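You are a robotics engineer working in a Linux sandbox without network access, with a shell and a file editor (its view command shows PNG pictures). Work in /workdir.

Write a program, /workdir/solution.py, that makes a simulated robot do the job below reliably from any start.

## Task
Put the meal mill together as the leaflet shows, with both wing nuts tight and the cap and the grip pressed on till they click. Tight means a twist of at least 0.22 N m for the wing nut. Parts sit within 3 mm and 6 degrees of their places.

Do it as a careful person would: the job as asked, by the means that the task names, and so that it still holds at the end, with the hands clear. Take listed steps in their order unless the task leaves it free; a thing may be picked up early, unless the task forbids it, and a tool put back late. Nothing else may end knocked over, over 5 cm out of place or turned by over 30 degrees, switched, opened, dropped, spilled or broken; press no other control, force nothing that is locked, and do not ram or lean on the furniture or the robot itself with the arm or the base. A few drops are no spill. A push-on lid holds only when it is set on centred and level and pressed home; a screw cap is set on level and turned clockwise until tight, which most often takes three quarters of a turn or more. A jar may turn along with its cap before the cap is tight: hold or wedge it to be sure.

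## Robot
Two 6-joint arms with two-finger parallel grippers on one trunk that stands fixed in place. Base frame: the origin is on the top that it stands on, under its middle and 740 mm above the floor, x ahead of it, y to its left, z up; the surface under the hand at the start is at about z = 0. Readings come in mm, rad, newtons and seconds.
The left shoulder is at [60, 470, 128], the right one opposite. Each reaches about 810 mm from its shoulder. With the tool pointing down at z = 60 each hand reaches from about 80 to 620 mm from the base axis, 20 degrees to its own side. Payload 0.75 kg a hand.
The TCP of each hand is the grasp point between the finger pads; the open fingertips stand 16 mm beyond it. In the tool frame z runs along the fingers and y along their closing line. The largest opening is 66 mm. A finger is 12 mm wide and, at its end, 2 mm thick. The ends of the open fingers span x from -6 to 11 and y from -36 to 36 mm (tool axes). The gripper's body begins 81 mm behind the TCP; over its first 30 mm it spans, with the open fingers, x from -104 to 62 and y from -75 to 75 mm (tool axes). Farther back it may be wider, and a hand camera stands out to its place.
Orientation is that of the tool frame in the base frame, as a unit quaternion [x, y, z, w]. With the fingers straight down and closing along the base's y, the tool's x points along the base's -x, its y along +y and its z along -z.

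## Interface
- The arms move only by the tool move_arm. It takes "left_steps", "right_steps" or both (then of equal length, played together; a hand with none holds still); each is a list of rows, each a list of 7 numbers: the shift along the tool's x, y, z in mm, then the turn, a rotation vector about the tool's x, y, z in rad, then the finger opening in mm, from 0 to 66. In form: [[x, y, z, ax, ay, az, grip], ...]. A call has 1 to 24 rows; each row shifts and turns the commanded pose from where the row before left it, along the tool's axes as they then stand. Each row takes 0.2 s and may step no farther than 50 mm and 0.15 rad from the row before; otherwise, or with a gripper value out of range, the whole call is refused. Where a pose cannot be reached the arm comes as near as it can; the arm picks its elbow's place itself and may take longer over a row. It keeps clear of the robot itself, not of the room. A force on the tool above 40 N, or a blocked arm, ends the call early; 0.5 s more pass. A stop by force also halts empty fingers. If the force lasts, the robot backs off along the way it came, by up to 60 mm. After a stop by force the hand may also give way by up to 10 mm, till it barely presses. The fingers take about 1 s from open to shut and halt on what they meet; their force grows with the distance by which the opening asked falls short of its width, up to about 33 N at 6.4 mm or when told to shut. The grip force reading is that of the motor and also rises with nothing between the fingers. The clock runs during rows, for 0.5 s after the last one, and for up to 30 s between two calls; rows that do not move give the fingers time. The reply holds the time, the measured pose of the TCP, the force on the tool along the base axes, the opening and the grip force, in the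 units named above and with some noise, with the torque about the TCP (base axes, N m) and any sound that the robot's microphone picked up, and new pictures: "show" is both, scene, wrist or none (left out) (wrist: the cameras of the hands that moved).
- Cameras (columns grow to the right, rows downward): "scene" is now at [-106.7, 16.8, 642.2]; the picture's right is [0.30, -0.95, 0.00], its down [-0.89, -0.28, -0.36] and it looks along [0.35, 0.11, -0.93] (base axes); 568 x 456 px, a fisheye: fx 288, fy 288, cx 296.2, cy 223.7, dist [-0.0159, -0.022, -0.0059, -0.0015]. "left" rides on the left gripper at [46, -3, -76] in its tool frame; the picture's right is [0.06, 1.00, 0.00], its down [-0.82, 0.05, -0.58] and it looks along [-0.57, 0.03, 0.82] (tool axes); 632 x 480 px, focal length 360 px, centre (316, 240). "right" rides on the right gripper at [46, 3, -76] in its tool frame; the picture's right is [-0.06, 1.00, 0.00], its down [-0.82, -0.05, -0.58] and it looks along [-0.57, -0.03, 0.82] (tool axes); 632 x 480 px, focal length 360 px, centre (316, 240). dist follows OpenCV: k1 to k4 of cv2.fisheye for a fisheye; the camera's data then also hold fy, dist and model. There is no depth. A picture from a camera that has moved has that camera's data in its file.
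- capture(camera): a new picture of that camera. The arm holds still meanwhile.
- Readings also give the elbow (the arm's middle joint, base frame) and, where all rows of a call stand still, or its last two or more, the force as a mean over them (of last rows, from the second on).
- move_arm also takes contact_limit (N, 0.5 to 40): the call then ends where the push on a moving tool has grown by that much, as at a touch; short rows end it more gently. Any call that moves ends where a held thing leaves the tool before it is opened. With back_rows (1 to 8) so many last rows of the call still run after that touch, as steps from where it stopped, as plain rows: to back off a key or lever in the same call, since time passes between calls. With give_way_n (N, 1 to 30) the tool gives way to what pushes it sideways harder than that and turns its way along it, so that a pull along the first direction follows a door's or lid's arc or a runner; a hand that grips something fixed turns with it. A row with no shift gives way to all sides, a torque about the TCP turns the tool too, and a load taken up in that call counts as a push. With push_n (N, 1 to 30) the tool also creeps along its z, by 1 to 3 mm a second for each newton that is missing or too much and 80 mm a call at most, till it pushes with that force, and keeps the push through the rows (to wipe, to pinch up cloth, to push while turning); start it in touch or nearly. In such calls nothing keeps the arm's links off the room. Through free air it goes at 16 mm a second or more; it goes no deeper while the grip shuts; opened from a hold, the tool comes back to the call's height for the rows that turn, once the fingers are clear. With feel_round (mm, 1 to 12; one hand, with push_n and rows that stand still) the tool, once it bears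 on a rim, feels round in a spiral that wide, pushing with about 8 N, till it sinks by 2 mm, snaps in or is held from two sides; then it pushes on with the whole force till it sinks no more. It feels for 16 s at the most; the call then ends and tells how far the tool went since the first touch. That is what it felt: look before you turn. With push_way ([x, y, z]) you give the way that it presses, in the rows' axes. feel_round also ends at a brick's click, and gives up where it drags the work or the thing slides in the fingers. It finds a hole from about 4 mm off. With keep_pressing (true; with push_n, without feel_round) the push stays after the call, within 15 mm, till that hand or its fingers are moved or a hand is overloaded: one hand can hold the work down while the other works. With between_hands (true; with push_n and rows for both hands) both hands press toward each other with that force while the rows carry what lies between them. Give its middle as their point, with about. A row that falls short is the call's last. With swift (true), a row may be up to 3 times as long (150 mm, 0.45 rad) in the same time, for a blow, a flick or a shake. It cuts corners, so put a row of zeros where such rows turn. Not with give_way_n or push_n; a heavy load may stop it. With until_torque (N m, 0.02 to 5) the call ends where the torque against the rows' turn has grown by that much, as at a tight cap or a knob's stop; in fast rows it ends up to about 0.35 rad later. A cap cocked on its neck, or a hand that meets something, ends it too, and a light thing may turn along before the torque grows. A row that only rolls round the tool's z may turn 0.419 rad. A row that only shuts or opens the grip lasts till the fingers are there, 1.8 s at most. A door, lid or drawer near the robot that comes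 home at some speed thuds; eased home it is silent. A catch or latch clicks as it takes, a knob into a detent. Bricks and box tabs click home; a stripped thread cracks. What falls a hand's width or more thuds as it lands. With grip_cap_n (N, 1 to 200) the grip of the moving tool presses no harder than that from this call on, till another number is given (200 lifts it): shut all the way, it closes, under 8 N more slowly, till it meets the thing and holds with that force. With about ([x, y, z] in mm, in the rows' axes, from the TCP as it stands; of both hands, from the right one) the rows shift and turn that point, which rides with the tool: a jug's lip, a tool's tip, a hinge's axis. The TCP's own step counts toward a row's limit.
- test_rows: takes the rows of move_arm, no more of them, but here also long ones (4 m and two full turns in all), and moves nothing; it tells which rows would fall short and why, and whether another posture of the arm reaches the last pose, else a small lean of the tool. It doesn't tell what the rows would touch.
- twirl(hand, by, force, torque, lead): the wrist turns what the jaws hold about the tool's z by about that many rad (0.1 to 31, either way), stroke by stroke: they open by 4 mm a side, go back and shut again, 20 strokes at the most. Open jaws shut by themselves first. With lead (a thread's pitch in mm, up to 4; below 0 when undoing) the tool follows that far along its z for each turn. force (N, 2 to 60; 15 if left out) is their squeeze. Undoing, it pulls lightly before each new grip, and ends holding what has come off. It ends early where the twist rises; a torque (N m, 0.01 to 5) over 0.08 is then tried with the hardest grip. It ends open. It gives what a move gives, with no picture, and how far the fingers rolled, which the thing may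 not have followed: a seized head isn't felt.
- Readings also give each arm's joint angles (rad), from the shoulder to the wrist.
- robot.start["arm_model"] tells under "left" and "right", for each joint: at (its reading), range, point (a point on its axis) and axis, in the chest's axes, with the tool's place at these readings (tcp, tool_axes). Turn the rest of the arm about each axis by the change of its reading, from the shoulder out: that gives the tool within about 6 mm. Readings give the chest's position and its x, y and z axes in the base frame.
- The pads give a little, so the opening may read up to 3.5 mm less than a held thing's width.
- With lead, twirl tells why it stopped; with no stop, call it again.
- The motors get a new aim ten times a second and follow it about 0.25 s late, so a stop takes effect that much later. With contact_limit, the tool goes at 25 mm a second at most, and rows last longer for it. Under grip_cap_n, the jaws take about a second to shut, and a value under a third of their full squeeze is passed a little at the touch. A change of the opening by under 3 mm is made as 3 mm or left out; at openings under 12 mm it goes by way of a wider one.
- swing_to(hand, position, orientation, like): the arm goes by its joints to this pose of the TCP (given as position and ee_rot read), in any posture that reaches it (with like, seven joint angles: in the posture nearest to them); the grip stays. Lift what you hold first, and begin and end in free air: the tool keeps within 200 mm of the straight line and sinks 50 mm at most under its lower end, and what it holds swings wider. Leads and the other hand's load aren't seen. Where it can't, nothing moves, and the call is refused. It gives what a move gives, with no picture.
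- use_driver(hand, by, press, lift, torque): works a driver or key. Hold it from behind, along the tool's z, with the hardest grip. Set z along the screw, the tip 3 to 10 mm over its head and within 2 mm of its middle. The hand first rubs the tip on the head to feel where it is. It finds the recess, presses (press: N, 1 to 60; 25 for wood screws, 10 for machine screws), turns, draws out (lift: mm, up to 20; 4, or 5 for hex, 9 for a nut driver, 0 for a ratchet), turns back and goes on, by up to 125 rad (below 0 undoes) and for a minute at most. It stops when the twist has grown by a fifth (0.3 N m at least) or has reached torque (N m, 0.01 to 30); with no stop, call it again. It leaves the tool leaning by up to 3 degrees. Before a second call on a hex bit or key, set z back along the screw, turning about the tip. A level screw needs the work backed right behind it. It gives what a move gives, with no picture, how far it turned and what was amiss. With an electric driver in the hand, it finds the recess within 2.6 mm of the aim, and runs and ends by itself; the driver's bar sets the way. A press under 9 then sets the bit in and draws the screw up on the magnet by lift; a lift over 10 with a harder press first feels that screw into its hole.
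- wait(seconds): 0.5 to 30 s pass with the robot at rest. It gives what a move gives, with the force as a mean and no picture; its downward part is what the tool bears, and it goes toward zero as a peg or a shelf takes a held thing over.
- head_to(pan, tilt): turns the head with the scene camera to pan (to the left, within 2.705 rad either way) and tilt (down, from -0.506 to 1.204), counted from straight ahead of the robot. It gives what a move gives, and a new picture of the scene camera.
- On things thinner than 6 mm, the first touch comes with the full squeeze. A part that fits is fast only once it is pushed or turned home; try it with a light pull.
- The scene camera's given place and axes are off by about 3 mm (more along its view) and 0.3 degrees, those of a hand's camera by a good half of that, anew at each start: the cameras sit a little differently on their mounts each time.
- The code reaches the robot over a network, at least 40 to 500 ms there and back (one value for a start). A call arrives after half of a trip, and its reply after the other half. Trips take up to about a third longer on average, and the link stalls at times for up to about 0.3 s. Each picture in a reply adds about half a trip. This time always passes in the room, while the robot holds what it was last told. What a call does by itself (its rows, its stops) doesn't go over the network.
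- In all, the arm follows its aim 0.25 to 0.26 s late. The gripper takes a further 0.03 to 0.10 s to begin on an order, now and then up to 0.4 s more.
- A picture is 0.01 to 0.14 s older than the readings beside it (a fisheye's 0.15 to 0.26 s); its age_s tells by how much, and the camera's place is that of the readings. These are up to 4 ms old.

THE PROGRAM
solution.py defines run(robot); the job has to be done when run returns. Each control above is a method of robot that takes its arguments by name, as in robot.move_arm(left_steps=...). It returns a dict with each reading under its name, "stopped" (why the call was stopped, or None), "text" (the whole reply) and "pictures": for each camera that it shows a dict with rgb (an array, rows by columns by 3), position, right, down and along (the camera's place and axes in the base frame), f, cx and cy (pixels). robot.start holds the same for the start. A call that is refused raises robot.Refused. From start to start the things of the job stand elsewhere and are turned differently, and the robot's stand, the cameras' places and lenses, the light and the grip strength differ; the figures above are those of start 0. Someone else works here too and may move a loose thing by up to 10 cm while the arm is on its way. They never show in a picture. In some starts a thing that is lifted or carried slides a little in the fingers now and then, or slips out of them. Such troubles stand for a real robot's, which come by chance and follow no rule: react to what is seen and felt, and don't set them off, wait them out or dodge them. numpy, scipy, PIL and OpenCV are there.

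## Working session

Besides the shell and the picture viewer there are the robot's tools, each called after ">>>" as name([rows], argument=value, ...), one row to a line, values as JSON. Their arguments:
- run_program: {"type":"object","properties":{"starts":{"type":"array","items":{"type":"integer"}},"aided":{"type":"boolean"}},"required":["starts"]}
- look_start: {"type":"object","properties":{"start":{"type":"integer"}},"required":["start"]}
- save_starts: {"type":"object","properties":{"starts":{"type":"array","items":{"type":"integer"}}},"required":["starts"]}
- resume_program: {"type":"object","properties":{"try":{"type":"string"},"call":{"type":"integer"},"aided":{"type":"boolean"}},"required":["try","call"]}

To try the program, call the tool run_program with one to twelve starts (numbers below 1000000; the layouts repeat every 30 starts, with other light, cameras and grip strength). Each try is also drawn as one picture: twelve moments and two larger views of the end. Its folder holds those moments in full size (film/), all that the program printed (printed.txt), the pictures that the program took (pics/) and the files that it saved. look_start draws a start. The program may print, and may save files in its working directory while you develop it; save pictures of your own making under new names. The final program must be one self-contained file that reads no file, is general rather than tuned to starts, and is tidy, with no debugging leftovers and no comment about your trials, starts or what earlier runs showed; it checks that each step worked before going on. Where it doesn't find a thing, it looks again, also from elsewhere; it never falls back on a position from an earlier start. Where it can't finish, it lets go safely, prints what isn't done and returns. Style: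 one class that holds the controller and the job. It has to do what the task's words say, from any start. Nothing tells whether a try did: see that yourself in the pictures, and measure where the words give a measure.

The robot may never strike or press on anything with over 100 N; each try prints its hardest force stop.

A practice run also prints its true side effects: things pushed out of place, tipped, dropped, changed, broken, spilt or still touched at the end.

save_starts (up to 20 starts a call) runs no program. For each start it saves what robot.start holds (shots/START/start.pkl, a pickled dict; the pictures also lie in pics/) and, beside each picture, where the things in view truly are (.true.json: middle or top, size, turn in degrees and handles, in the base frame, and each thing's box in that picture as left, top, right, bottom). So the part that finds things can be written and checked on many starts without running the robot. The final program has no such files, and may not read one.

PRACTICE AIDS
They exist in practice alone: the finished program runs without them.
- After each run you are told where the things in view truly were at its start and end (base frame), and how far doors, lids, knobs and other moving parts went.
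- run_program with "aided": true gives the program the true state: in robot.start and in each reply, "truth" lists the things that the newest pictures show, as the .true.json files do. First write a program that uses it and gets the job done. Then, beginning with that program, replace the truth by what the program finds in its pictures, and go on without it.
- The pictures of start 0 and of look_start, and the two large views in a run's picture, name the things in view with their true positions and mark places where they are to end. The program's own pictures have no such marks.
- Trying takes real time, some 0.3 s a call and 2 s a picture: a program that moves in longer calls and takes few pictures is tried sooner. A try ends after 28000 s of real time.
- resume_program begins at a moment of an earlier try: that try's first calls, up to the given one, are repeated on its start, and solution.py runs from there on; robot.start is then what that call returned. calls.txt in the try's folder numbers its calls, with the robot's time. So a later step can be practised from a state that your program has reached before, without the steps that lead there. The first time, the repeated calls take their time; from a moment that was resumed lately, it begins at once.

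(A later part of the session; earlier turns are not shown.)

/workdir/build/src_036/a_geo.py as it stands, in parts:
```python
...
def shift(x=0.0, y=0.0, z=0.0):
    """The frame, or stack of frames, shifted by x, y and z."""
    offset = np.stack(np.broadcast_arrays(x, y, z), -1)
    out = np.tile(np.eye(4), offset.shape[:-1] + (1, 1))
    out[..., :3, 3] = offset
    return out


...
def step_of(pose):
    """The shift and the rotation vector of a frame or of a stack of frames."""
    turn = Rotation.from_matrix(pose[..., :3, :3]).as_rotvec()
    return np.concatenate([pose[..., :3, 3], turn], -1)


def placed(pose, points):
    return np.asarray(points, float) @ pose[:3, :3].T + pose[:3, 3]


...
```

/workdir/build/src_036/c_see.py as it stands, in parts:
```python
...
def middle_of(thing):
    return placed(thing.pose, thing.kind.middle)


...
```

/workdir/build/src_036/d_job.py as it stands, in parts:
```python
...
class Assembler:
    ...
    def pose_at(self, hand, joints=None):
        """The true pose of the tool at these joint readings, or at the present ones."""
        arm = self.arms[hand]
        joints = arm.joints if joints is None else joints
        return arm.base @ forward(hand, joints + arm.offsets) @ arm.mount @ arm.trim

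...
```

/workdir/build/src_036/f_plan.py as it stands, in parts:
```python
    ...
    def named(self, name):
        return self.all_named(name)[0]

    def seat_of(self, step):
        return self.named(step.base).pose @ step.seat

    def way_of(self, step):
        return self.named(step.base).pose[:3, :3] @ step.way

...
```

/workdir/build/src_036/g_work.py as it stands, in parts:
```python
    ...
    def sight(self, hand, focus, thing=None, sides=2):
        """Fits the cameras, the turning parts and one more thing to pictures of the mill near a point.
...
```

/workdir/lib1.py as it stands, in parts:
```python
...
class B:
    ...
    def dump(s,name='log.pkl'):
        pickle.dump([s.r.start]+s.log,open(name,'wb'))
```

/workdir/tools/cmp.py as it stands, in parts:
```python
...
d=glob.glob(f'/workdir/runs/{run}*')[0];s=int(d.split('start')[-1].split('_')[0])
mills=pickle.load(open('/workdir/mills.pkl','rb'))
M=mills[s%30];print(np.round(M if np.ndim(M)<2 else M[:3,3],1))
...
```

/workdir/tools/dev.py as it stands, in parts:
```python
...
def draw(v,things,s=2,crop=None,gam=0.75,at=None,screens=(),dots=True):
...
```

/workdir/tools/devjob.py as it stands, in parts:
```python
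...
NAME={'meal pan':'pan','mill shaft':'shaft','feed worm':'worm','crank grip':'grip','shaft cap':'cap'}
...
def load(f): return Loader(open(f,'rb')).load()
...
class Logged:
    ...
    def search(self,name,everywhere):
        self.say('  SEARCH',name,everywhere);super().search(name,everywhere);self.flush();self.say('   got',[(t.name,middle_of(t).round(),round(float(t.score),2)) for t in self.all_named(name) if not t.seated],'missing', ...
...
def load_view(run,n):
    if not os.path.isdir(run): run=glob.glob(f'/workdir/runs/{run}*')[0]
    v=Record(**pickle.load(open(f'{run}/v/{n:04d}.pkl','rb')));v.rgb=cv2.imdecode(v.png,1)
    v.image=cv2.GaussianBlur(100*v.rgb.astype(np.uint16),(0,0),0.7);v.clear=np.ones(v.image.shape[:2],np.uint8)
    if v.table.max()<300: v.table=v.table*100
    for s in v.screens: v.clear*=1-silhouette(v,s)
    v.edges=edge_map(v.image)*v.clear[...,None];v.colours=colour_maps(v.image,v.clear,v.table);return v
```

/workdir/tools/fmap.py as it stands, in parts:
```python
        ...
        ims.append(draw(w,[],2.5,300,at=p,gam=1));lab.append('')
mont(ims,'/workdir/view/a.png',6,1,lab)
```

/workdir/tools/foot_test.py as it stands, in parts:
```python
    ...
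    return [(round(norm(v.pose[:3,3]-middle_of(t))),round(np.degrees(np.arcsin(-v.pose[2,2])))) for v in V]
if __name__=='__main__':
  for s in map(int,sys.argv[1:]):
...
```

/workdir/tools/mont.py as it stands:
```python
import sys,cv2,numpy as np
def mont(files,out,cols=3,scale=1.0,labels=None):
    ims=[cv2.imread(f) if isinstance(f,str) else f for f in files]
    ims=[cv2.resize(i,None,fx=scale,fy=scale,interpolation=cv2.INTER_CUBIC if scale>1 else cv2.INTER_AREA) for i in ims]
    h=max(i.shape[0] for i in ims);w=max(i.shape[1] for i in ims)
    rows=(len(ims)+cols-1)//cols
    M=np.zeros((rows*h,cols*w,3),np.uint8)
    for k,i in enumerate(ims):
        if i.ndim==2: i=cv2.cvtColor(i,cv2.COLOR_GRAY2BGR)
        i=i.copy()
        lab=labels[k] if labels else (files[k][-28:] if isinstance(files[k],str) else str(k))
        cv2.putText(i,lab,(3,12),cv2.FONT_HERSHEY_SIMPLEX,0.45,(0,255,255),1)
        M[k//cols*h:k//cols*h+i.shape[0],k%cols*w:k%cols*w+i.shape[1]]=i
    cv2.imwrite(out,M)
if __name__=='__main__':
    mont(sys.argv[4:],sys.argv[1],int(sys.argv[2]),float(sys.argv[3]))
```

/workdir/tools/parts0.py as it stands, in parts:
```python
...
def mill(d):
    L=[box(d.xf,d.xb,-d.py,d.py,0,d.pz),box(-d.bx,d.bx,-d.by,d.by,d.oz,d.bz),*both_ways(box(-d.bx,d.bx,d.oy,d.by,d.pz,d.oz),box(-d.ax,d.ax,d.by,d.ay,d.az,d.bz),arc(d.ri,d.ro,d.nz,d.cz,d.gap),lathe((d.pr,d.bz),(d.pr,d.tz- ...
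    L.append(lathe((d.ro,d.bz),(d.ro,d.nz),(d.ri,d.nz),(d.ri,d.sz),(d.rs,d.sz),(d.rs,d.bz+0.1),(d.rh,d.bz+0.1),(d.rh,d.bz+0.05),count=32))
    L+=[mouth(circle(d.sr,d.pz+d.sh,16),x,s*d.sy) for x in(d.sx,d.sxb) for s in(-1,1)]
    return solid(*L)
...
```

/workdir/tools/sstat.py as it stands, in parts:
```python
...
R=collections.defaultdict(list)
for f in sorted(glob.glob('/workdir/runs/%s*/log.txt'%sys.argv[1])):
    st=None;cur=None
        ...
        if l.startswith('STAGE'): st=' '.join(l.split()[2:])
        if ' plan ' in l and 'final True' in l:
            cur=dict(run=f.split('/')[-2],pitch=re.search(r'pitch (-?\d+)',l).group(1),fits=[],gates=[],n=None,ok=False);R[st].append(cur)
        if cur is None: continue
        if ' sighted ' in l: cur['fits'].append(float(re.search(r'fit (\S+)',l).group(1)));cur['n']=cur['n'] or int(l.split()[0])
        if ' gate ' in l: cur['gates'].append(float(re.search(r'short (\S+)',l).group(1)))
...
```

```bash
cd /workdir && cat > tools/serr.py <<'E'
"errors of the logged sights against the truth"
from devjob import *
import re,collections
MM=pickle.load(open('/workdir/mills.pkl','rb'))
def sights(pat):
    for f in sorted(glob.glob('/workdir/runs/%s*/log.txt'%pat)):
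        d=os.path.dirname(f);st=None;pitch=None
        for l in open(f):
            if l.startswith('STAGE') and l.split()[1].isdigit(): st=int(l.split()[1])
            if ' plan ' in l and 'final True' in l: pitch=int(re.search(r'pitch (-?\d+)',l).group(1))
            if ' sighted ' in l:
                ns=eval(l[l.rindex('['):]);yield d,st,pitch,ns,float(re.search(r'fit (\S+)',l).group(1))
def raw(d,n): return pickle.load(open(f'{d}/v/{n:04d}.pkl','rb'))
def err(d,name,mill,pose,truth):
    s=int(d.split('start')[-1]);mid=placed(inv(mill),placed(pose,KINDS[name].middle))
    c=[placed(inv(MM[s%30]),t['centre']) for t in (truth['things'] if isinstance(truth,dict) else truth or []) if NAME.get(t['name'],t['name'])==name]
    return min((mid-x for x in c),key=norm) if c else np.full(3,np.nan)
if __name__=='__main__':
    R=collections.defaultdict(list)
    for d,st,pitch,ns,fit in sights(sys.argv[1]):
        v=raw(d,ns[-1]);name=STAGES[st].name;mill=[p for n,p,_ in v['after'] if n=='mill'][0]
        pose=max((p for n,p,s in v['after'] if n==name and not s),key=lambda p:p[2,3])
        R[name].append((d.split('/')[-1],ns,pitch,fit,err(d,name,mill,pose,v['truth'])))
    for name,L in R.items():
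        E=np.array([x[-1] for x in L]);print('%-13s n %d median %s rms %s'%(name,len(L),np.nanmedian(E,0).round(1),np.sqrt(np.nanmean((E-np.nanmedian(E,0))**2,0)).round(1)))
        for x in L:
            if norm((x[-1]-np.nanmedian(E,0))[:2])>float(sys.argv[2]): print('    ',*x[:4],x[4].round(1))
E
cd tools && export OMP_NUM_THREADS=1 OPENBLAS_NUM_THREADS=1 && python serr.py 036 1.3; python -c "
import pickle;M=pickle.load(open('/workdir/mills.pkl','rb'))
for s in (1,2,11,19): print(M[s].round(2))"
```

```text
pan           n 18 median [ 3.  -0.4 -2.5] rms [4.6 2.6 1.2]
     036_start1 [157] -8 0.55 [-3.5 -0.1 -0.5]
     036_start11 [144] -8 0.63 [-3.6  0.3 -2.7]
     036_start19 [93] -8 0.57 [-9.  -1.2 -2.5]
     036_start2 [211] -15 0.61 [ 4.3 -0.8 -4.1]
     036_start2 [256] -15 0.45 [ 5.  -0.6 -2.5]
     036_start2 [262] -15 0.52 [ 4.  -1.2 -2.4]
     036_start22 [116] -8 0.55 [ 4.3  6.7 -1.5]
     036_start23 [116] -8 0.66 [-5.4  2.1 -2.4]
     036_start25 [116] 15 0.84 [ 1.5  2.2 -0.9]
     036_start26 [129] -8 0.55 [ 2.5  6.4 -1.4]
     036_start27 [116] -8 0.57 [-4.6 -0.9 -1.1]
     036_start29 [112] -8 0.56 [ 1.3  1.5 -3.8]
     036_start29 [118] -8 0.57 [ 4.6  1.3 -2.3]
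     036_start29 [121] -8 0.56 [ 3.4  1.2 -3.1]
shaft         n 13 median [ 1.4  0.9 -0.7] rms [4.8 2.  0.5]
     036_start1 [196, 198, 201] 0 0.55 [-2.  -0.2 -1. ]
     036_start1 [207, 209, 212] 0 0.62 [-2.8 -0.7 -1.2]
     036_start11 [183, 185, 189] 24 0.66 [-3.1  0.9 -0.1]
     036_start19 [132, 134, 137] 0 0.62 [-8.6  0.4 -0.7]
     036_start2 [306, 308, 311] 24 0.55 [ 5.  -0.5 -1.4]
     036_start22 [151, 154, 157] 0 0.65 [ 4.8  2.7 -0.4]
     036_start23 [159, 161, 164] 24 0.67 [-5.7  5.1 -0.2]
     036_start26 [171, 173, 176] -12 0.6 [ 3.2  4.5 -1.7]
     036_start27 [160, 162, 165] 12 0.58 [-6.1 -2.  -0.9]
     036_start29 [160, 162, 165] 24 0.56 [ 3.8  1.6 -0.4]
     036_start29 [176, 178, 181] 24 0.57 [ 4.5  0.2 -0.7]
     036_start29 [184, 186, 189] 24 0.54 [3.6 1.4 0.3]
cone burr     n 21 median [-3.1  1.1 -1.5] rms [5.1 2.6 0.9]
     036_start1 [256] 50 0.68 [-1.9 -0.2 -0.5]
     036_start19 [175] 54 0.76 [-8.2 -2.8 -0.9]
     036_start2 [345, 347, 350] 50 0.75 [ 4.8 -0.2  0.3]
     036_start2 [353] 50 0.65 [ 4.8 -0.1 -1.8]
     036_start22 [189] 54 0.67 [ 5.5  2.4 -0.4]
     036_start22 [191] 54 0.67 [ 5.8  2.5 -0.8]
     036_start23 [206] 50 0.69 [-5.1  4.9 -1.8]
     036_start23 [235, 237, 239] 50 0.46 [-5.7  3.9 -1.5]
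     036_start23 [245] 50 0.64 [-5.3  4.9 -1.7]
     036_start23 [248] 50 0.67 [-5.6  4.7 -1.2]
     036_start25 [197] 50 0.67 [ 2.7  2.6 -0.5]
     036_start26 [248] 50 0.64 [ 3.3  4.2 -1.6]
     036_start26 [254, 256, 258] 50 0.54 [ 2.3  5.2 -2.1]
     036_start27 [230, 232] 50 0.55 [-6.4 -1.7 -1.2]
     036_start27 [238, 240, 242] 50 0.54 [-6.5 -2.2 -1.7]
     036_start27 [248] 50 0.56 [-6.9 -1.9 -2.2]
     036_start27 [273, 275, 278] 50 0.43 [-5.7 -1.1 -4.1]
     036_start27 [284, 286, 289] 50 0.52 [-5.7 -0.3 -0.8]
     036_start29 [230] 54 0.61 [ 4.9  1.4 -1.1]
worm          n 15 median [-2.4  3.4 -2. ] rms [4.5 2.9 0.8]
     036_start1 [314, 316, 318] 40 0.81 [-2.5 -1.6 -0.8]
     036_start1 [321, 323, 325] 40 0.83 [-2.4 -1.5 -0.8]
     036_start11 [306, 308, 310] 40 0.72 [-4.   2.6 -1.1]
     036_start19 [232, 234, 236] 40 0.66 [-6.9 -0.9 -2.1]
     036_start2 [403, 405, 407] 40 0.71 [ 4.5  0.7 -2. ]
     036_start22 [241] 33 0.64 [ 4.5  3.6 -1.9]
     036_start22 [247] 33 0.62 [ 4.5  3.5 -1.6]
     036_start23 [286, 288, 290] 40 0.77 [-5.5  6.  -2.6]
     036_start23 [293, 295, 297] 40 0.77 [-6.1  5.5 -2.1]
     036_start25 [254, 256, 259] 46 0.74 [ 1.3  3.4 -1.8]
     036_start26 [303, 305, 307] 40 0.63 [ 2.8  5.3 -2.2]
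     036_start26 [313, 315, 317] 40 0.63 [ 2.7  5.2 -1.9]
     036_start26 [344, 346, 348] 40 0.53 [ 1.2  4.3 -3.3]
     036_start27 [336, 338, 340] 40 0.46 [-7.1 -0.8 -3.5]
     036_start27 [343, 345, 347] 40 0.75 [-6.6 -0.4 -2.3]
ring burr     n 20 median [ 2.3  0.9 -0.6] rms [4.8 2.2 0.8]
     036_start1 [379] 54 0.5 [-2.9 -0.3 -1.1]
     036_start1 [385] 54 0.51 [-4.1 -0.8 -1.5]
     036_start11 [363] 54 0.69 [-4.3  1.8 -0.4]
     036_start11 [369] 54 0.72 [-3.8  1.3 -0.5]
     036_start19 [291] 54 0.58 [-8.8 -1.  -0.5]
     036_start2 [466] 54 0.59 [ 4.5 -0.4 -1.2]
     036_start22 [301] 54 0.56 [ 5.1  3.8 -1.3]
     036_start23 [374] 54 0.7 [-5.7  5.7 -0.6]
     036_start25 [331] 54 0.74 [ 2.3  2.5 -1. ]
     036_start25 [349] 54 0.7 [4.7 0.1 0.5]
     036_start25 [362] 54 0.7 [3.6 0.9 0.4]
     036_start26 [387] 54 0.58 [ 2.1  4.7 -0.6]
     036_start26 [393] 54 0.49 [ 3.9  5.1 -2.6]
     036_start27 [402] 54 0.57 [-7.5 -3.1 -2.5]
hopper        n 10 median [-1.1  1.6 -1.1] rms [4.6 2.7 0.7]
     036_start1 [421, 424, 426] 0 0.55 [-2.9 -1.2 -0.8]
     036_start11 [418, 420, 422] 35 0.58 [-4.1  1.  -1.3]
     036_start19 [326, 328, 331] 0 0.64 [-8.6 -0.4 -0.9]
     036_start2 [524, 526, 529] 0 0.64 [ 5.  -0.7 -1.9]
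     036_start22 [330, 332, 334] 0 0.69 [ 3.8  2.1 -0.8]
     036_start23 [425, 427, 429] 20 0.73 [-5.9  6.4 -1.6]
     036_start25 [439, 441, 443] 0 0.61 [ 0.6  2.6 -1.4]
     036_start26 [424, 426, 428] 0 0.61 [ 3.3  4.4 -0.3]
     036_start26 [430, 432, 434] 0 0.63 [2.8 4.5 0.1]
     036_start27 [435, 438, 440] 0 0.5 [-6.1 -2.1 -2.1]
spacer        n 27 median [-3.6 -0.2 -1.7] rms [5.7 2.7 0.8]
     036_start1 [466, 469, 471] 0 0.69 [-4.2 -1.6 -1.8]
     036_start1 [510, 513, 515] -40 0.64 [-1.1 -1.8 -1.3]
     036_start11 [470, 473, 475] -12 0.67 [-3.1  1.7 -1.7]
     036_start11 [523, 525, 527] -40 0.57 [-2.5  1.6 -1. ]
     036_start19 [373, 376, 378] -43 0.54 [-9.1 -2.6 -3.2]
     036_start19 [393, 395, 397] -43 0.7 [-9.4 -1.4 -2.3]
     036_start19 [411, 413, 415] -43 0.77 [-8.4 -0.9 -2.5]
     036_start19 [426, 428, 430] -43 0.62 [-9.  -0.6 -3. ]
     036_start19 [473, 476, 478] -43 0.6 [-9.7 -3.  -2.4]
     036_start19 [520, 523, 526] 84 0.46 [-8.1 -0.2 -2.2]
     036_start19 [529, 531, 534] 84 0.54 [-8.4 -1.6 -0.8]
     036_start2 [571, 574, 577] -40 0.54 [ 4.6 -1.4 -1.4]
     036_start2 [613, 616, 619] 0 0.63 [ 7.7  0.5 -2.3]
     036_start2 [634, 637, 640] 0 0.66 [ 5.1 -1.3 -1.2]
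     036_start2 [646, 648, 651] 0 0.6 [ 6.3 -0.2 -2.7]
     036_start22 [374, 377, 380] 0 0.62 [ 5.6  2.  -0.5]
     036_start22 [424, 427, 429] 0 0.74 [ 3.2  3.6 -1.7]
     036_start23 [473, 476, 478] -24 0.52 [-7.4  3.7 -2.6]
     036_start23 [525, 527, 530] 50 0.8 [-3.6  5.5 -1.6]
     036_start23 [555, 558, 560] 50 0.55 [-3.6  6.1 -1.4]
     036_start25 [483, 487, 490] 0 0.77 [ 0.9  1.7 -2.2]
     036_start25 [532, 534, 536] -43 0.81 [ 1.   2.3 -1.6]
     036_start26 [473, 476, 479] -33 0.58 [ 3.8  3.8 -1.5]
     036_start26 [532, 534, 537] -12 0.53 [ 3.6  5.6 -2.5]
     036_start27 [486, 489, 492] 50 0.45 [-6.7 -1.9 -0.1]
     036_start27 [498, 501, 504] 50 0.51 [-6.7 -1.6 -0.5]
     036_start27 [543, 546, 549] -33 0.53 [-5.2 -1.3 -1.7]
bridge        n 30 median [-4.1  0.9 -2.2] rms [5.4 3.4 0.6]
     036_start1 [554, 557, 559] -40 0.76 [-4.7  2.2 -1.4]
     036_start1 [579] -40 0.8 [-5.3  0.4 -1. ]
     036_start19 [572] 0 0.79 [-8.2 -2.4 -2.1]
     036_start19 [591] 0 0.82 [-8.6 -2.5 -1.9]
     036_start19 [597] 0 0.91 [-8.5 -4.2 -2.3]
     036_start19 [608] 0 0.88 [-8.  -4.5 -2.9]
     036_start19 [622] 0 0.88 [-8.5 -4.7 -2.6]
     036_start19 [664] -12 0.78 [-8.5 -2.5 -3.1]
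     036_start19 [686, 689, 691] -12 0.75 [-9.7 -1.5 -1.8]
     036_start19 [697, 699, 701] -12 0.83 [-8.2 -0.7 -2.5]
     036_start2 [687] -24 0.83 [ 5.1 -1.  -3.2]
     036_start2 [712, 715, 717] -24 0.69 [ 3.6  0.3 -1.5]
     036_start2 [732, 734, 736] -24 0.66 [ 4.5 -0.2 -1.7]
     036_start22 [489] 0 0.76 [ 4.4  5.7 -2.4]
     036_start22 [507] 0 0.78 [ 4.2  5.5 -2. ]
     036_start22 [509] 0 0.75 [ 4.1  4.3 -2.4]
     036_start23 [596] -24 0.86 [-5.7  4.9 -2.9]
     036_start23 [619] -24 0.85 [-6.   5.4 -2.6]
     036_start25 [574, 576, 578] -24 0.85 [ 1.6  2.9 -2.1]
     036_start26 [572] -33 0.83 [ 2.4  6.3 -2.8]
     036_start26 [594, 597, 599] -33 0.82 [ 2.   5.2 -1.7]
     036_start26 [610, 612, 614] -33 0.75 [ 3.   5.7 -2.2]
bush          n 23 median [ 0.1  0.5 -2.1] rms [5.1 2.6 1. ]
     036_start1 [620, 622, 625] -43 0.84 [-2.7 -0.4 -2.1]
     036_start11 [650, 652, 654] -44 0.87 [-3.6  0.9 -1.7]
     036_start11 [677, 679, 682] -44 0.63 [-3.9  1.4 -3.5]
     036_start19 [741, 743, 745] -33 0.71 [-8.5 -0.2 -2.9]
     036_start19 [749, 751, 753] -33 0.91 [-8.3 -0.4 -2.8]
     036_start19 [776] -33 0.82 [-8.2 -0.3 -2.1]
     036_start19 [782] -33 0.99 [-8.  -1.2 -1.9]
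     036_start2 [803, 806, 809] 50 0.51 [ 6.2  0.2 -2.3]
     036_start2 [812, 815, 818] 50 0.69 [ 4.8 -0.4 -2.2]
     036_start2 [845, 848, 851] 50 0.44 [ 4.3 -0.6 -3.3]
     036_start2 [854, 857, 860] 50 0.46 [ 6.  -0.4 -0.4]
     036_start22 [549, 551, 553] -12 0.8 [ 4.   3.5 -1.7]
     036_start23 [657, 659, 662] -44 0.86 [-5.3  5.3 -1.9]
     036_start25 [618, 620, 622] -43 0.82 [ 1.5  2.2 -1.6]
     036_start25 [645, 647, 650] -43 0.66 [-0.1  3.5 -1.7]
     036_start25 [665, 667, 670] -43 0.65 [ 0.2  2.2 -4.2]
     036_start25 [674, 677, 680] -43 0.67 [ 1.9  0.5 -0.4]
     036_start25 [692, 694, 697] -43 0.73 [ 0.1  3.1 -4. ]
     036_start26 [655, 657, 659] -40 0.88 [ 3.   6.1 -1.1]
     036_start26 [663, 665, 668] -40 0.76 [ 3.5  5.8 -2.1]
     036_start26 [694, 696, 698] -40 0.68 [ 2.6  5.7 -3.7]
     036_start27 [675, 677, 679] -44 0.8 [-5.8 -0.7 -2.1]
     036_start27 [685, 687, 690] -44 0.68 [-7.  -1.6 -2.1]
wing nut      n 59 median [-1.4 -0.3 -0.9] rms [4.9 2.6 2.3]
     036_start1 [671, 674, 676] -84 0.66 [-1.4 -1.9 -0.5]
     036_start1 [780, 782, 784] -84 0.69 [-3.6  0.3 -1.3]
     036_start1 [938, 940, 942] 84 0.44 [ 2.4 -1.   4. ]
     036_start1 [947, 949, 951] 84 0.45 [-1.3 -1.9 -1. ]
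     036_start1 [955, 957, 959] 84 0.42 [ 3.  -0.7  4.3]
     036_start1 [970, 972, 974] 84 0.59 [-2.7  0.3 -2.3]
     036_start1 [980, 982, 984] 84 0.43 [ 1.9 -0.3  4.2]
     036_start1 [986, 988, 990] 84 0.35 [ 3.7 -0.8  2.9]
     036_start1 [1000, 1002, 1004] 84 0.54 [-2.4  0.7 -1.9]
     036_start1 [1009, 1011, 1013] 84 0.46 [ 1.2 -0.6  4.4]
     036_start1 [1027, 1029, 1031] 84 0.46 [-1.  -1.7 -2.7]
     036_start1 [1034, 1036, 1038] 84 0.34 [ 4.7 -0.8  3.1]
     036_start1 [1043, 1045, 1047] 84 0.39 [ 1.9 -0.6  3.4]
     036_start1 [1134, 1137, 1140] 50 0.35 [-1.1 -3.  -0.3]
     036_start11 [744, 747, 750] -84 0.55 [-3.2 -0.2 -0.4]
     036_start11 [909, 911, 914] 50 0.75 [-2.4  1.8 -1.7]
     036_start19 [820, 823, 826] 50 0.43 [-7.7 -1.5 -3.1]
     036_start19 [832, 835, 838] 50 0.59 [-7.1 -4.3 -1. ]
     036_start19 [1011, 1013, 1015] -84 0.45 [-8.6  0.  -2.8]
     036_start19 [1018, 1021, 1024] -84 0.48 [-8.7 -0.3 -3.3]
     036_start19 [1037, 1039, 1041] -84 0.5 [-12.8  -0.5  -5.9]
     036_start19 [1047, 1049, 1051] -84 0.68 [-9.9 -2.5 -2.8]
     036_start19 [1055, 1057, 1059] -84 0.52 [-8.7 -2.1 -2.4]
     036_start19 [1069, 1071, 1073] -84 0.63 [-8.8 -2.2 -4. ]
     036_start19 [1076, 1078, 1080] -84 0.62 [-9.6 -2.7 -2.6]
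     036_start2 [901, 904, 907] -84 0.53 [ 3.9 -0.3 -0.4]
     036_start2 [1063, 1065, 1067] 72 0.62 [ 5.9  0.4 -0.4]
     036_start22 [596, 599, 602] 47 0.65 [ 7.2  1.8 -1.9]
     036_start22 [751, 754, 756] 84 0.51 [ 2.6  2.5 -0.7]
     036_start23 [712, 715, 718] 84 0.55 [-6.6  5.1  0.1]
     036_start23 [872, 874, 876] -84 0.67 [-0.7  3.3  0.1]
     036_start23 [886, 888, 890] -84 0.59 [-4.6  7.6 -3.9]
     036_start23 [896, 898, 901] -84 0.7 [-2.5  4.3  0.5]
     036_start25 [739, 741, 743] 50 0.52 [2.7 2.6 2.5]
     036_start25 [755, 757, 759] 50 0.74 [ 0.4  2.6 -3.2]
     036_start25 [934, 936, 939] -84 0.56 [ 3.  -0.2  1.7]
     036_start25 [950, 952, 955] -84 0.69 [ 3.1  2.2 -3.5]
     036_start25 [966, 968, 971] -84 0.47 [ 1.1  2.5 -1.3]
     036_start25 [974, 976, 979] -84 0.66 [3.2 0.7 2.1]
     036_start25 [993, 995, 998] -84 0.6 [ 1.1  3.  -1.4]
     036_start25 [1001, 1004, 1007] -84 0.49 [5.  0.1 1.1]
     036_start25 [1009, 1012, 1016] -84 0.65 [ 7.1 -0.9 -0.3]
     036_start25 [1060, 1062, 1064] 50 0.66 [ 4.1  1.1 -1.5]
     036_start26 [754, 756, 758] 72 0.49 [4.6 5.3 2.4]
     036_start26 [764, 766, 768] 72 0.54 [5.  5.3 0.4]
     036_start26 [924, 926, 929] 50 0.38 [ 1.7  5.  -1.1]
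     036_start26 [935, 938, 941] 50 0.57 [3.6 4.5 1. ]
     036_start27 [740, 743, 747] 47 0.52 [-6.4 -1.9 -0.9]
     036_start27 [749, 752, 755] 47 0.43 [-7.7 -4.8 -0.5]
     036_start27 [767, 770, 773] 47 0.38 [-6.2 -1.4 -3.4]
     036_start27 [776, 779, 782] 47 0.52 [-6.9 -1.7 -0.1]
     036_start27 [933, 935, 937] 84 0.46 [-5.2 -1.8  0.1]
     036_start27 [943, 945, 947] 84 0.5 [-6.3 -2.4 -0.1]
setting ring  n 14 median [-3.9  0.7 -1.6] rms [5.1 3.1 1.2]
     036_start1 [1391, 1393, 1396] -40 0.63 [-4.7 -1.9  0.2]
     036_start19 [1294, 1297, 1300] 0 0.76 [-8.3 -0.8 -3.7]
     036_start19 [1306, 1308, 1311] 0 0.75 [-9.2  0.1 -3. ]
     036_start2 [1286, 1288, 1290] -12 0.73 [ 5.9  0.7 -1.3]
     036_start22 [962, 964, 966] 0 0.67 [ 3.1  4.9 -1.9]
     036_start23 [1111, 1113, 1116] -43 0.59 [-6.5  6.  -1.3]
     036_start25 [1371, 1373, 1376] -43 0.69 [ 1.5  2.7 -2.3]
     036_start25 [1380, 1382, 1385] -43 0.59 [ 0.   3.9 -2. ]
     036_start26 [1156, 1158, 1160] -44 0.62 [ 2.9  5.8 -1.5]
     036_start26 [1166, 1168, 1171] -44 0.56 [ 2.3  6.6 -0.6]
     036_start27 [1180, 1182, 1184] -24 0.52 [-7.  -0.3 -0.8]
     036_start27 [1201, 1203, 1206] -24 0.5 [-7.7 -0.2 -4.5]
     036_start27 [1234, 1236, 1238] -43 0.71 [-6.6 -0.3 -1.7]
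crank         n 18 median [-2.5  0.3 -2.5] rms [4.2 3.  0.9]
     036_start1 [1447, 1449, 1451] 24 0.56 [-2.6 -1.2 -0.6]
     036_start1 [1455, 1457, 1459] 24 0.51 [-1.4 -0.5 -1.4]
     036_start11 [1166, 1168, 1171] -12 0.75 [-2.5  1.7 -3.1]
     036_start19 [1353, 1355, 1358] 0 0.76 [-8.6 -0.1 -3.3]
     036_start19 [1364, 1366, 1368] 0 0.72 [-8.9  0.7 -3. ]
     036_start19 [1370, 1372, 1375] 0 0.76 [-8.6 -0.2 -3.6]
     036_start2 [1329, 1331, 1334] -12 0.66 [ 5.8 -0.6 -2.3]
     036_start22 [1005, 1007, 1009] 0 0.68 [ 2.  3. -2.]
     036_start22 [1015, 1017, 1020] 0 0.61 [ 2.   2.8 -2.1]
     036_start23 [1158, 1160, 1163] 0 0.58 [-4.6  5.2 -2.4]
     036_start23 [1166, 1168, 1171] 0 0.85 [-4.2  5.6 -1.6]
     036_start25 [1424, 1426, 1429] -12 0.67 [-0.5  4.2 -2.7]
     036_start26 [1216, 1218, 1221] -24 0.65 [ 3.2  5.9 -2.9]
     036_start26 [1224, 1226, 1229] -24 0.73 [ 1.7  6.3 -1.9]
     036_start27 [1284, 1286, 1289] -24 0.59 [-6.1 -0.7 -3.2]
     036_start27 [1295, 1297, 1300] -24 0.62 [-4.7 -1.  -4.2]
     036_start27 [1304, 1306, 1309] -24 0.68 [-5.9 -1.1 -2.7]
grip          n 14 median [-1.7  1.3 -2.1] rms [3.3 2.2 0.5]
     036_start1 [1501, 1503, 1505] -84 0.54 [-1.7 -1.4 -1.9]
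     036_start1 [1510, 1512, 1514] -84 0.53 [-1.6 -0.9 -1. ]
     036_start11 [1227, 1230, 1233] 62 0.82 [-3.   1.7 -2.2]
     036_start19 [1435, 1438, 1441] 0 0.76 [-7.9 -0.6 -2.7]
     036_start2 [1369, 1371, 1374] 62 0.54 [ 6.1  0.4 -2.6]
     036_start22 [1062, 1064, 1066] 46 0.78 [ 0.4  2.5 -1.9]
     036_start22 [1072, 1075, 1078] 46 0.76 [-0.1  1.9 -1.7]
     036_start23 [1211, 1213, 1216] 72 0.71 [-2.6  5.2 -2.2]
     036_start25 [1469, 1471, 1474] -50 0.65 [-0.4  2.6 -2. ]
     036_start25 [1477, 1479, 1482] -50 0.69 [ 1.   2.8 -2.3]
     036_start26 [1267, 1270, 1273] 54 0.59 [ 1.3  5.3 -2.3]
     036_start27 [1358, 1360, 1363] 54 0.63 [-6.4 -2.6 -1.6]
cap           n 19 median [-3.1  0.6 -1.3] rms [4.6 2.6 1.1]
     036_start1 [1556, 1558, 1561] -40 0.74 [-2.9 -1.2 -0.5]
     036_start1 [1573, 1575, 1578] -40 0.49 [-4.7  0.4 -1.1]
     036_start1 [1598, 1601, 1604] -40 0.5 [-5.2 -0.7 -0.6]
     036_start1 [1606, 1608, 1611] -40 0.89 [-3.1 -0.8 -1. ]
     036_start1 [1624, 1626, 1629] -40 0.57 [-4.5  0.6 -1. ]
     036_start19 [1482, 1484, 1486] 0 0.68 [-8.   0.9 -2.5]
     036_start2 [1446, 1448, 1450] -12 0.69 [ 5.3  0.4 -1. ]
     036_start22 [1160, 1162, 1164] 0 0.8 [ 4.2  2.8 -1.5]
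     036_start23 [1258, 1260, 1263] -44 0.78 [-4.7  6.  -1.8]
     036_start25 [1530, 1532, 1534] -43 0.7 [ 0.5  1.9 -0.4]
     036_start26 [1337, 1339, 1342] -43 0.7 [ 3.7  5.6 -1.9]
     036_start26 [1348, 1351, 1354] -43 0.5 [ 4.1  5.6 -1.3]
     036_start26 [1369, 1371, 1374] -43 0.68 [ 2.9  4.7 -2. ]
     036_start26 [1376, 1378, 1381] -43 0.64 [ 3.7  4.6 -3.2]
     036_start27 [1409, 1411, 1414] -40 0.67 [-4.8 -0.3 -2.2]
     036_start27 [1426, 1428, 1431] -40 0.57 [-7.8 -0.7 -5. ]
     036_start27 [1435, 1437, 1440] -40 0.59 [-7.8 -0.1 -2.4]
[[ 1.0000e+00 -2.0000e-02  0.0000e+00  3.3662e+02]
 [ 2.0000e-02  1.0000e+00 -0.0000e+00  6.9340e+01]
 [-0.0000e+00  0.0000e+00  1.0000e+00 -0.0000e+00]
 [ 0.0000e+00  0.0000e+00  0.0000e+00  1.0000e+00]]
[[ 1.0000e+00 -1.0000e-02  0.0000e+00  3.4475e+02]
 [ 1.0000e-02  1.0000e+00  0.0000e+00 -3.0270e+01]
 [-0.0000e+00 -0.0000e+00  1.0000e+00 -0.0000e+00]
 [ 0.0000e+00  0.0000e+00  0.0000e+00  1.0000e+00]]
[[ 1.0000e+00 -1.0000e-02  0.0000e+00  3.3647e+02]
 [ 1.0000e-02  1.0000e+00  0.0000e+00 -2.8480e+01]
 [-0.0000e+00 -0.0000e+00  1.0000e+00 -0.0000e+00]
 [ 0.0000e+00  0.0000e+00  0.0000e+00  1.0000e+00]]
[[   1.      0.      0.    331.68]
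 [  -0.      1.      0.   -130.8 ]
 [  -0.     -0.      1.     -0.  ]
 [   0.      0.      0.      1.  ]]
```

```bash
cd /workdir && cat > tools/replay.py <<'E'
"replay.py pattern stages out [module] : replays the logged sights, errors against the truth"
from serr import *
class A(Assembler):
    def look(self,c): return self.V[0]
    def side_views(self,*a): return self.V[1:]
    def report(self,*a): pass
def true_mill(d):
    t=open(d+'/log.txt').read();m=re.findall(r'mill shaft \[\s*(-?\d+)\s+(-?\d+)\s+150\] y-?\d+ t0',t)
    return shift(*np.round(np.median(np.array(m,float),0)))
def replay(d,st,ns,cls=A):
    a=cls.__new__(cls);vars(a).update(load(d+f'/ck_{st}.pkl')['state']);step=STAGES[st]
    a.V=V=[load_view(d,n) for n in ns];p0=V[0].pose0
    a.things=[Record(name=n,kind=KINDS[n],pose=p,seated=s) for n,p,s in V[0].before];a.mill=a.named('mill')
    for arm in a.arms.values(): arm.trim=np.eye(4);arm.load=None
    for v in V: a.arms[v.camera].joints=v.joints;v.pose=a.pose_at(v.camera)@a.arms[v.camera].lens
    h=V[0].camera;arm=a.arms[h];t=min((t for t in a.things if t.name==step.name and not t.seated),key=lambda t:norm(middle_of(t)-p0[:3,3]))
    arm.load=t;prev=None
    for n in range(ns[0]-1,0,-1):
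        if os.path.exists(f'{d}/v/{n:04d}.pkl'):
            r=raw(d,n)
            if r['camera']==h: prev=r;break
    after=raw(d,ns[0]);P=min((p for n,p,s in after['after'] if n==step.name and not s),key=lambda p:norm(p[:3,3]-p0[:3,3]))
    arm.held=arm.lens@inv(after['pose'])@P;t.pose=a.pose_at(h)@arm.held
    gate=min(step.gates,key=lambda g:abs(g+7-(a.seat_of(step)-t.pose)[:3,3]@a.way_of(step)))
    focus=placed(a.seat_of(step)@shift(*(-gate*step.seat[:3,:3].T@step.way)),step.nose)
    t0=time.time();a.sight(h,focus);T=V[-1].truth;M=true_mill(d);mid=placed(inv(a.mill.pose),middle_of(t))
    c=[placed(inv(M),x['centre']) for x in (T['things'] if isinstance(T,dict) else T or []) if NAME.get(x['name'],x['name'])==step.name]
    e=min((mid-x for x in c),key=norm) if c else np.full(3,np.nan)
    return a,t,e,time.time()-t0
if __name__=='__main__':
    cls=A
    if len(sys.argv)>4: exec(open(sys.argv[4]).read())
    want=eval(sys.argv[2]);out=[]
    for d,st,pitch,ns,fit in sights(sys.argv[1]):
        if st in want and len(ns)>1 and st>1:
            try: a,t,e,dt=replay(d,st,ns,cls)
            except Exception as x: print('ERR',d,ns,repr(x));continue
            out.append((d.split('/')[-1],st,pitch,ns,t.fit,e,dt,step_of(a.arms[a.V[0].camera].trim)))
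            pickle.dump(out,open(sys.argv[3],'wb'))
E
cat > tools/rcmp.py <<'E'
import sys,pickle,numpy as np
from numpy.linalg import norm
lim=float(sys.argv[1]);R=[pickle.load(open(f,'rb')) for f in sys.argv[2:]];n=min(map(len,R));R=[r[:n] for r in R]
for st in sorted({x[1] for x in R[0]}):
    print('stage',st,sum(x[1]==st for x in R[0]),end=': ')
    for r in R:
        E=np.array([x[5] for x in r if x[1]==st]);d=norm(E[:,:2],axis=1)
        print('xy rms %.2f >1.5: %d z %.1f+-%.1f fit %.2f t %.1f'%(np.sqrt(np.nanmean(d**2)),(d>1.5).sum(),np.nanmedian(E[:,2]),np.nanstd(E[:,2]),np.mean([x[4] for x in r if x[1]==st]),np.mean([x[6] for x in r if x[1]==st])),end=' | ')
    print()
for xs in zip(*R):
    if max(norm(x[5][:2]) for x in xs)>lim: print(xs[0][0][4:],*xs[0][1:4],*('| %s %.2f'%(x[5].round(1),x[4]) for x in xs))
E
cd tools && export OMP_NUM_THREADS=1 OPENBLAS_NUM_THREADS=1 && (python replay.py 036 "(10,11)" /tmp/r0_nut.pkl > /tmp/r0a.txt 2>&1 & python replay.py 036 "(6,7,9,12,15)" /tmp/r0_oth.pkl > /tmp/r0b.txt 2>&1; wait); cat /tmp/r0a.txt /tmp/r0b.txt | head; python rcmp.py 2.2 /tmp/r0_nut.pkl; python rcmp.py 2.2 /tmp/r0_oth.pkl
```

```text
stage 10 20: xy rms 2.93 >1.5: 16 z -0.7+-2.2 fit 0.54 t 5.2 | 
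stage 11 39: xy rms 3.24 >1.5: 31 z 0.5+-3.2 fit 0.54 t 11.1 | 
start1 10 -84 [671, 674, 676] | [ 3.3 -1.2 -0.3] 0.66
start1 10 -84 [686, 688, 690] | [ 3.3  0.7 -2.1] 0.61
start1 10 -84 [701, 703, 705] | [ 3.9 -0.1 -2.9] 0.63
start1 10 -84 [717, 719, 721] | [ 3.8  0.5 -2.5] 0.64
start1 10 -84 [764, 767, 769] | [ 3.5 -0.8  0.8] 0.53
start1 11 84 [938, 940, 942] | [ 4.2 -0.4  4.1] 0.45
start1 11 84 [947, 949, 951] | [3.1 0.5 3.6] 0.37
start1 11 84 [955, 957, 959] | [ 4.8 -0.   4.4] 0.41
start1 11 84 [980, 982, 984] | [3.6 0.4 4.3] 0.42
start1 11 84 [986, 988, 990] | [ 5.6 -0.1  3.3] 0.35
start1 11 84 [1009, 1011, 1013] | [ 3.4 -0.1  4.5] 0.42
start1 11 84 [1027, 1029, 1031] | [ 3.   0.6 -2.1] 0.46
start1 11 84 [1034, 1036, 1038] | [ 6.7 -0.2  3.3] 0.32
start1 11 84 [1043, 1045, 1047] | [3.7 0.1 3.5] 0.38
start1 11 50 [1122, 1125, 1128] | [ 3.1 -1.9  2.9] 0.51
start1 11 50 [1134, 1137, 1140] | [ 6.  -1.   3.3] 0.54
start1 11 50 [1146, 1149, 1152] | [ 5.3 -1.6  4.3] 0.53
start19 10 50 [820, 823, 826] | [ 0.2 -4.3 -4.4] 0.53
start19 10 50 [832, 835, 838] | [ 1.1 -3.4 -1. ] 0.58
start19 11 -84 [1011, 1013, 1015] | [-1.2 -2.3  1.4] 0.56
start19 11 -84 [1018, 1021, 1024] | [-1.4 -2.8 -1. ] 0.63
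start19 11 -84 [1037, 1039, 1041] | [-1.4 -2.5 -8. ] 0.47
start19 11 -84 [1047, 1049, 1051] | [-1.5 -2.2 -2.8] 0.66
start19 11 -84 [1076, 1078, 1080] | [-1.2 -2.2 -2.6] 0.60
start2 10 -84 [901, 904, 907] | [-1.2 -2.7 -0.2] 0.50
start23 11 -84 [886, 888, 890] | [-0.7  2.2 -4. ] 0.60
start25 11 -84 [934, 936, 939] | [ 2.1 -2.9  1.8] 0.54
start25 11 -84 [966, 968, 971] | [ 3.  -0.3 -4.3] 0.52
start25 11 -84 [974, 976, 979] | [ 2.3 -2.   2.2] 0.66
start25 11 -84 [993, 995, 998] | [ 2.8 -1.1 -4.3] 0.55
start25 11 -84 [1001, 1004, 1007] | [ 3.2 -1.7  2.9] 0.50
start25 11 -84 [1009, 1012, 1016] | [ 3.2 -1.5  3.7] 0.56
start25 11 50 [1060, 1062, 1064] | [ 3.3 -1.6 -1.6] 0.64
start26 11 50 [924, 926, 929] | [ 2.3 -0.3  3.6] 0.50
start27 10 47 [749, 752, 755] | [-1.4 -3.7 -0.6] 0.44
start27 10 47 [776, 779, 782] | [-1.8 -4.2 -0.2] 0.41
stage 6 14: xy rms 1.43 >1.5: 4 z -2.0+-1.0 fit 0.63 t 3.6 | 
stage 7 13: xy rms 1.07 >1.5: 2 z -1.6+-0.6 fit 0.63 t 4.1 | 
stage 9 21: xy rms 1.02 >1.5: 3 z -2.1+-1.2 fit 0.72 t 3.7 | 
stage 12 14: xy rms 1.40 >1.5: 6 z -1.7+-1.4 fit 0.69 t 4.1 | 
stage 15 19: xy rms 1.91 >1.5: 7 z -1.6+-1.0 fit 0.69 t 5.6 | 
start19 6 -43 [473, 476, 478] | [-1.5 -2.2 -2.5] 0.59
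start19 15 0 [1482, 1484, 1486] | [ 1.9  6.  -2.7] 0.51
start2 7 0 [613, 616, 619] | [ 2.2  0.9 -2.4] 0.64
start25 9 -43 [674, 677, 680] | [ 1.  -2.1 -0.4] 0.66
```

```bash
cd /workdir/tools && cat > rshow.py <<'E'
from replay import *
cls=A
if sys.argv[1]!='-': exec(open(sys.argv[1]).read())
ims=[];lab=[]
for spec in sys.argv[2:]:
    run,st,ns=spec.split(':');ns=eval('[%s]'%ns);a,t,e,dt=replay('/workdir/runs/036_start'+run,int(st),ns,cls)
    print(spec,e.round(1),round(t.fit,2),'views',[(round(float(np.degrees(np.arctan2(*v.pose[1::-1,2])))),round(float(np.degrees(np.arcsin(-v.pose[2,2])))),round(float(norm(v.pose[:3,3]-middle_of(t))))) for v in a.V])
    for i,v in enumerate(a.V):
        s=1.5 if i==0 else 4
        ims.append(cv2.resize(draw(v,[t,*[x for x in a.things if x.seated]],s,480 if i else 450,at=middle_of(t)-(0,0,10)),(480,480)));lab.append(str(ns[i]))
    while len(ims)%3: ims.append(0*ims[0]);lab.append('')
mont(ims,'/workdir/view/a.png',3,1,lab)
E
grep -n "def draw" -A22 dev.py | cut -c1-220; export OMP_NUM_THREADS=1 OPENBLAS_NUM_THREADS=1; python rshow.py - 1:10:701,703,705 1:11:1134,1137,1140 27:10:776,779,782
```

```text
16:def draw(v,things,s=2,crop=None,gam=0.75,at=None,screens=(),dots=True):
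17-    src=getattr(v,'rgb',None);src=v.image if src is None else src
18-    im=cv2.resize((255*(src[:,:,::-1]/255)**gam).astype(np.uint8),None,fx=s,fy=s,interpolation=cv2.INTER_CUBIC);allu=[]
19-    F=[(t,facing(t.kind.mesh,inv(v.pose)@t.pose)) for t in (*things,*screens)]
20-    for k,t in enumerate(things):
21-        u=outline(v,t.kind.mesh,t.pose,[*v.screens,*(f for a,f in F if a is not t)],spacing=7/s).pixels;allu.append(u)
22-        if dots:
23-            for x,y in (u+0.5)*s-0.5: cv2.circle(im,(int(x*16),int(y*16)),9,[(0,255,0),(255,0,255),(255,255,0)][k%3],-1,cv2.LINE_AA,4)
24-    if crop:
25-        cw,ch=(crop,crop) if np.isscalar(crop) else crop
26-        u=pixels_of(v,np.array([at])) if at is not None else allu[0] if allu and len(allu[0]) else np.array([[316,240]])
27-        c=((u.min(0)+u.max(0))/2*s).astype(int);x0=int(np.clip(c[0]-cw//2,0,max(0,im.shape[1]-cw)));y0=int(np.clip(c[1]-ch//2,0,max(0,im.shape[0]-ch)));im=im[y0:y0+ch,x0:x0+cw]
28-    return np.ascontiguousarray(im if v.dist is not None else im[::-1,::-1])
29-def dimfit(make,d,views,poses,fixed=(),reaches=(4,3,2,2,1.5),prior=2.0,sig=(3,3,3,.02,.02,.02),verbose=True,poses0=None):
30-    "each view has its own world pose of the thing, with a prior sig in the thing's axes"
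31-    d=dict(d);d0=dict(d);names=[k for k in d if k not in fixed];nd=len(names);P0=list(poses0 or poses);poses=list(poses);W=np.array(sig,float)**-2
32-    for reach in reaches:
33-        m=make(Record(**d));dV=[(make(Record(**{**d,k:d[k]+0.01})).corners-m.corners)/0.01 for k in names];obs=[]
34-        for v,T in zip(views,poses):
35-            o=outline(v,m,T,v.screens,2);obs.append((o,*find_edges(v,o,reach)) if len(o.points) else None)
36-        x=np.zeros(nd)
37-        for it in range(4):
38-            N=nd+6*len(views);H=np.zeros((N,N));g=np.zeros(N)
1:10:701,703,705 [ 3.9 -0.1 -2.9] 0.63 views [(-2, 40, 102), (118, 8, 327), (119, 8, 327)]
1:11:1134,1137,1140 [ 6.  -1.   3.3] 0.54 views [(-16, 4, 107), (88, 8, 179), (28, 8, 272)]
27:10:776,779,782 [-1.8 -4.2 -0.2] 0.41 views [(-104, 10, 108), (13, 8, 177), (103, 19, 212)]
```

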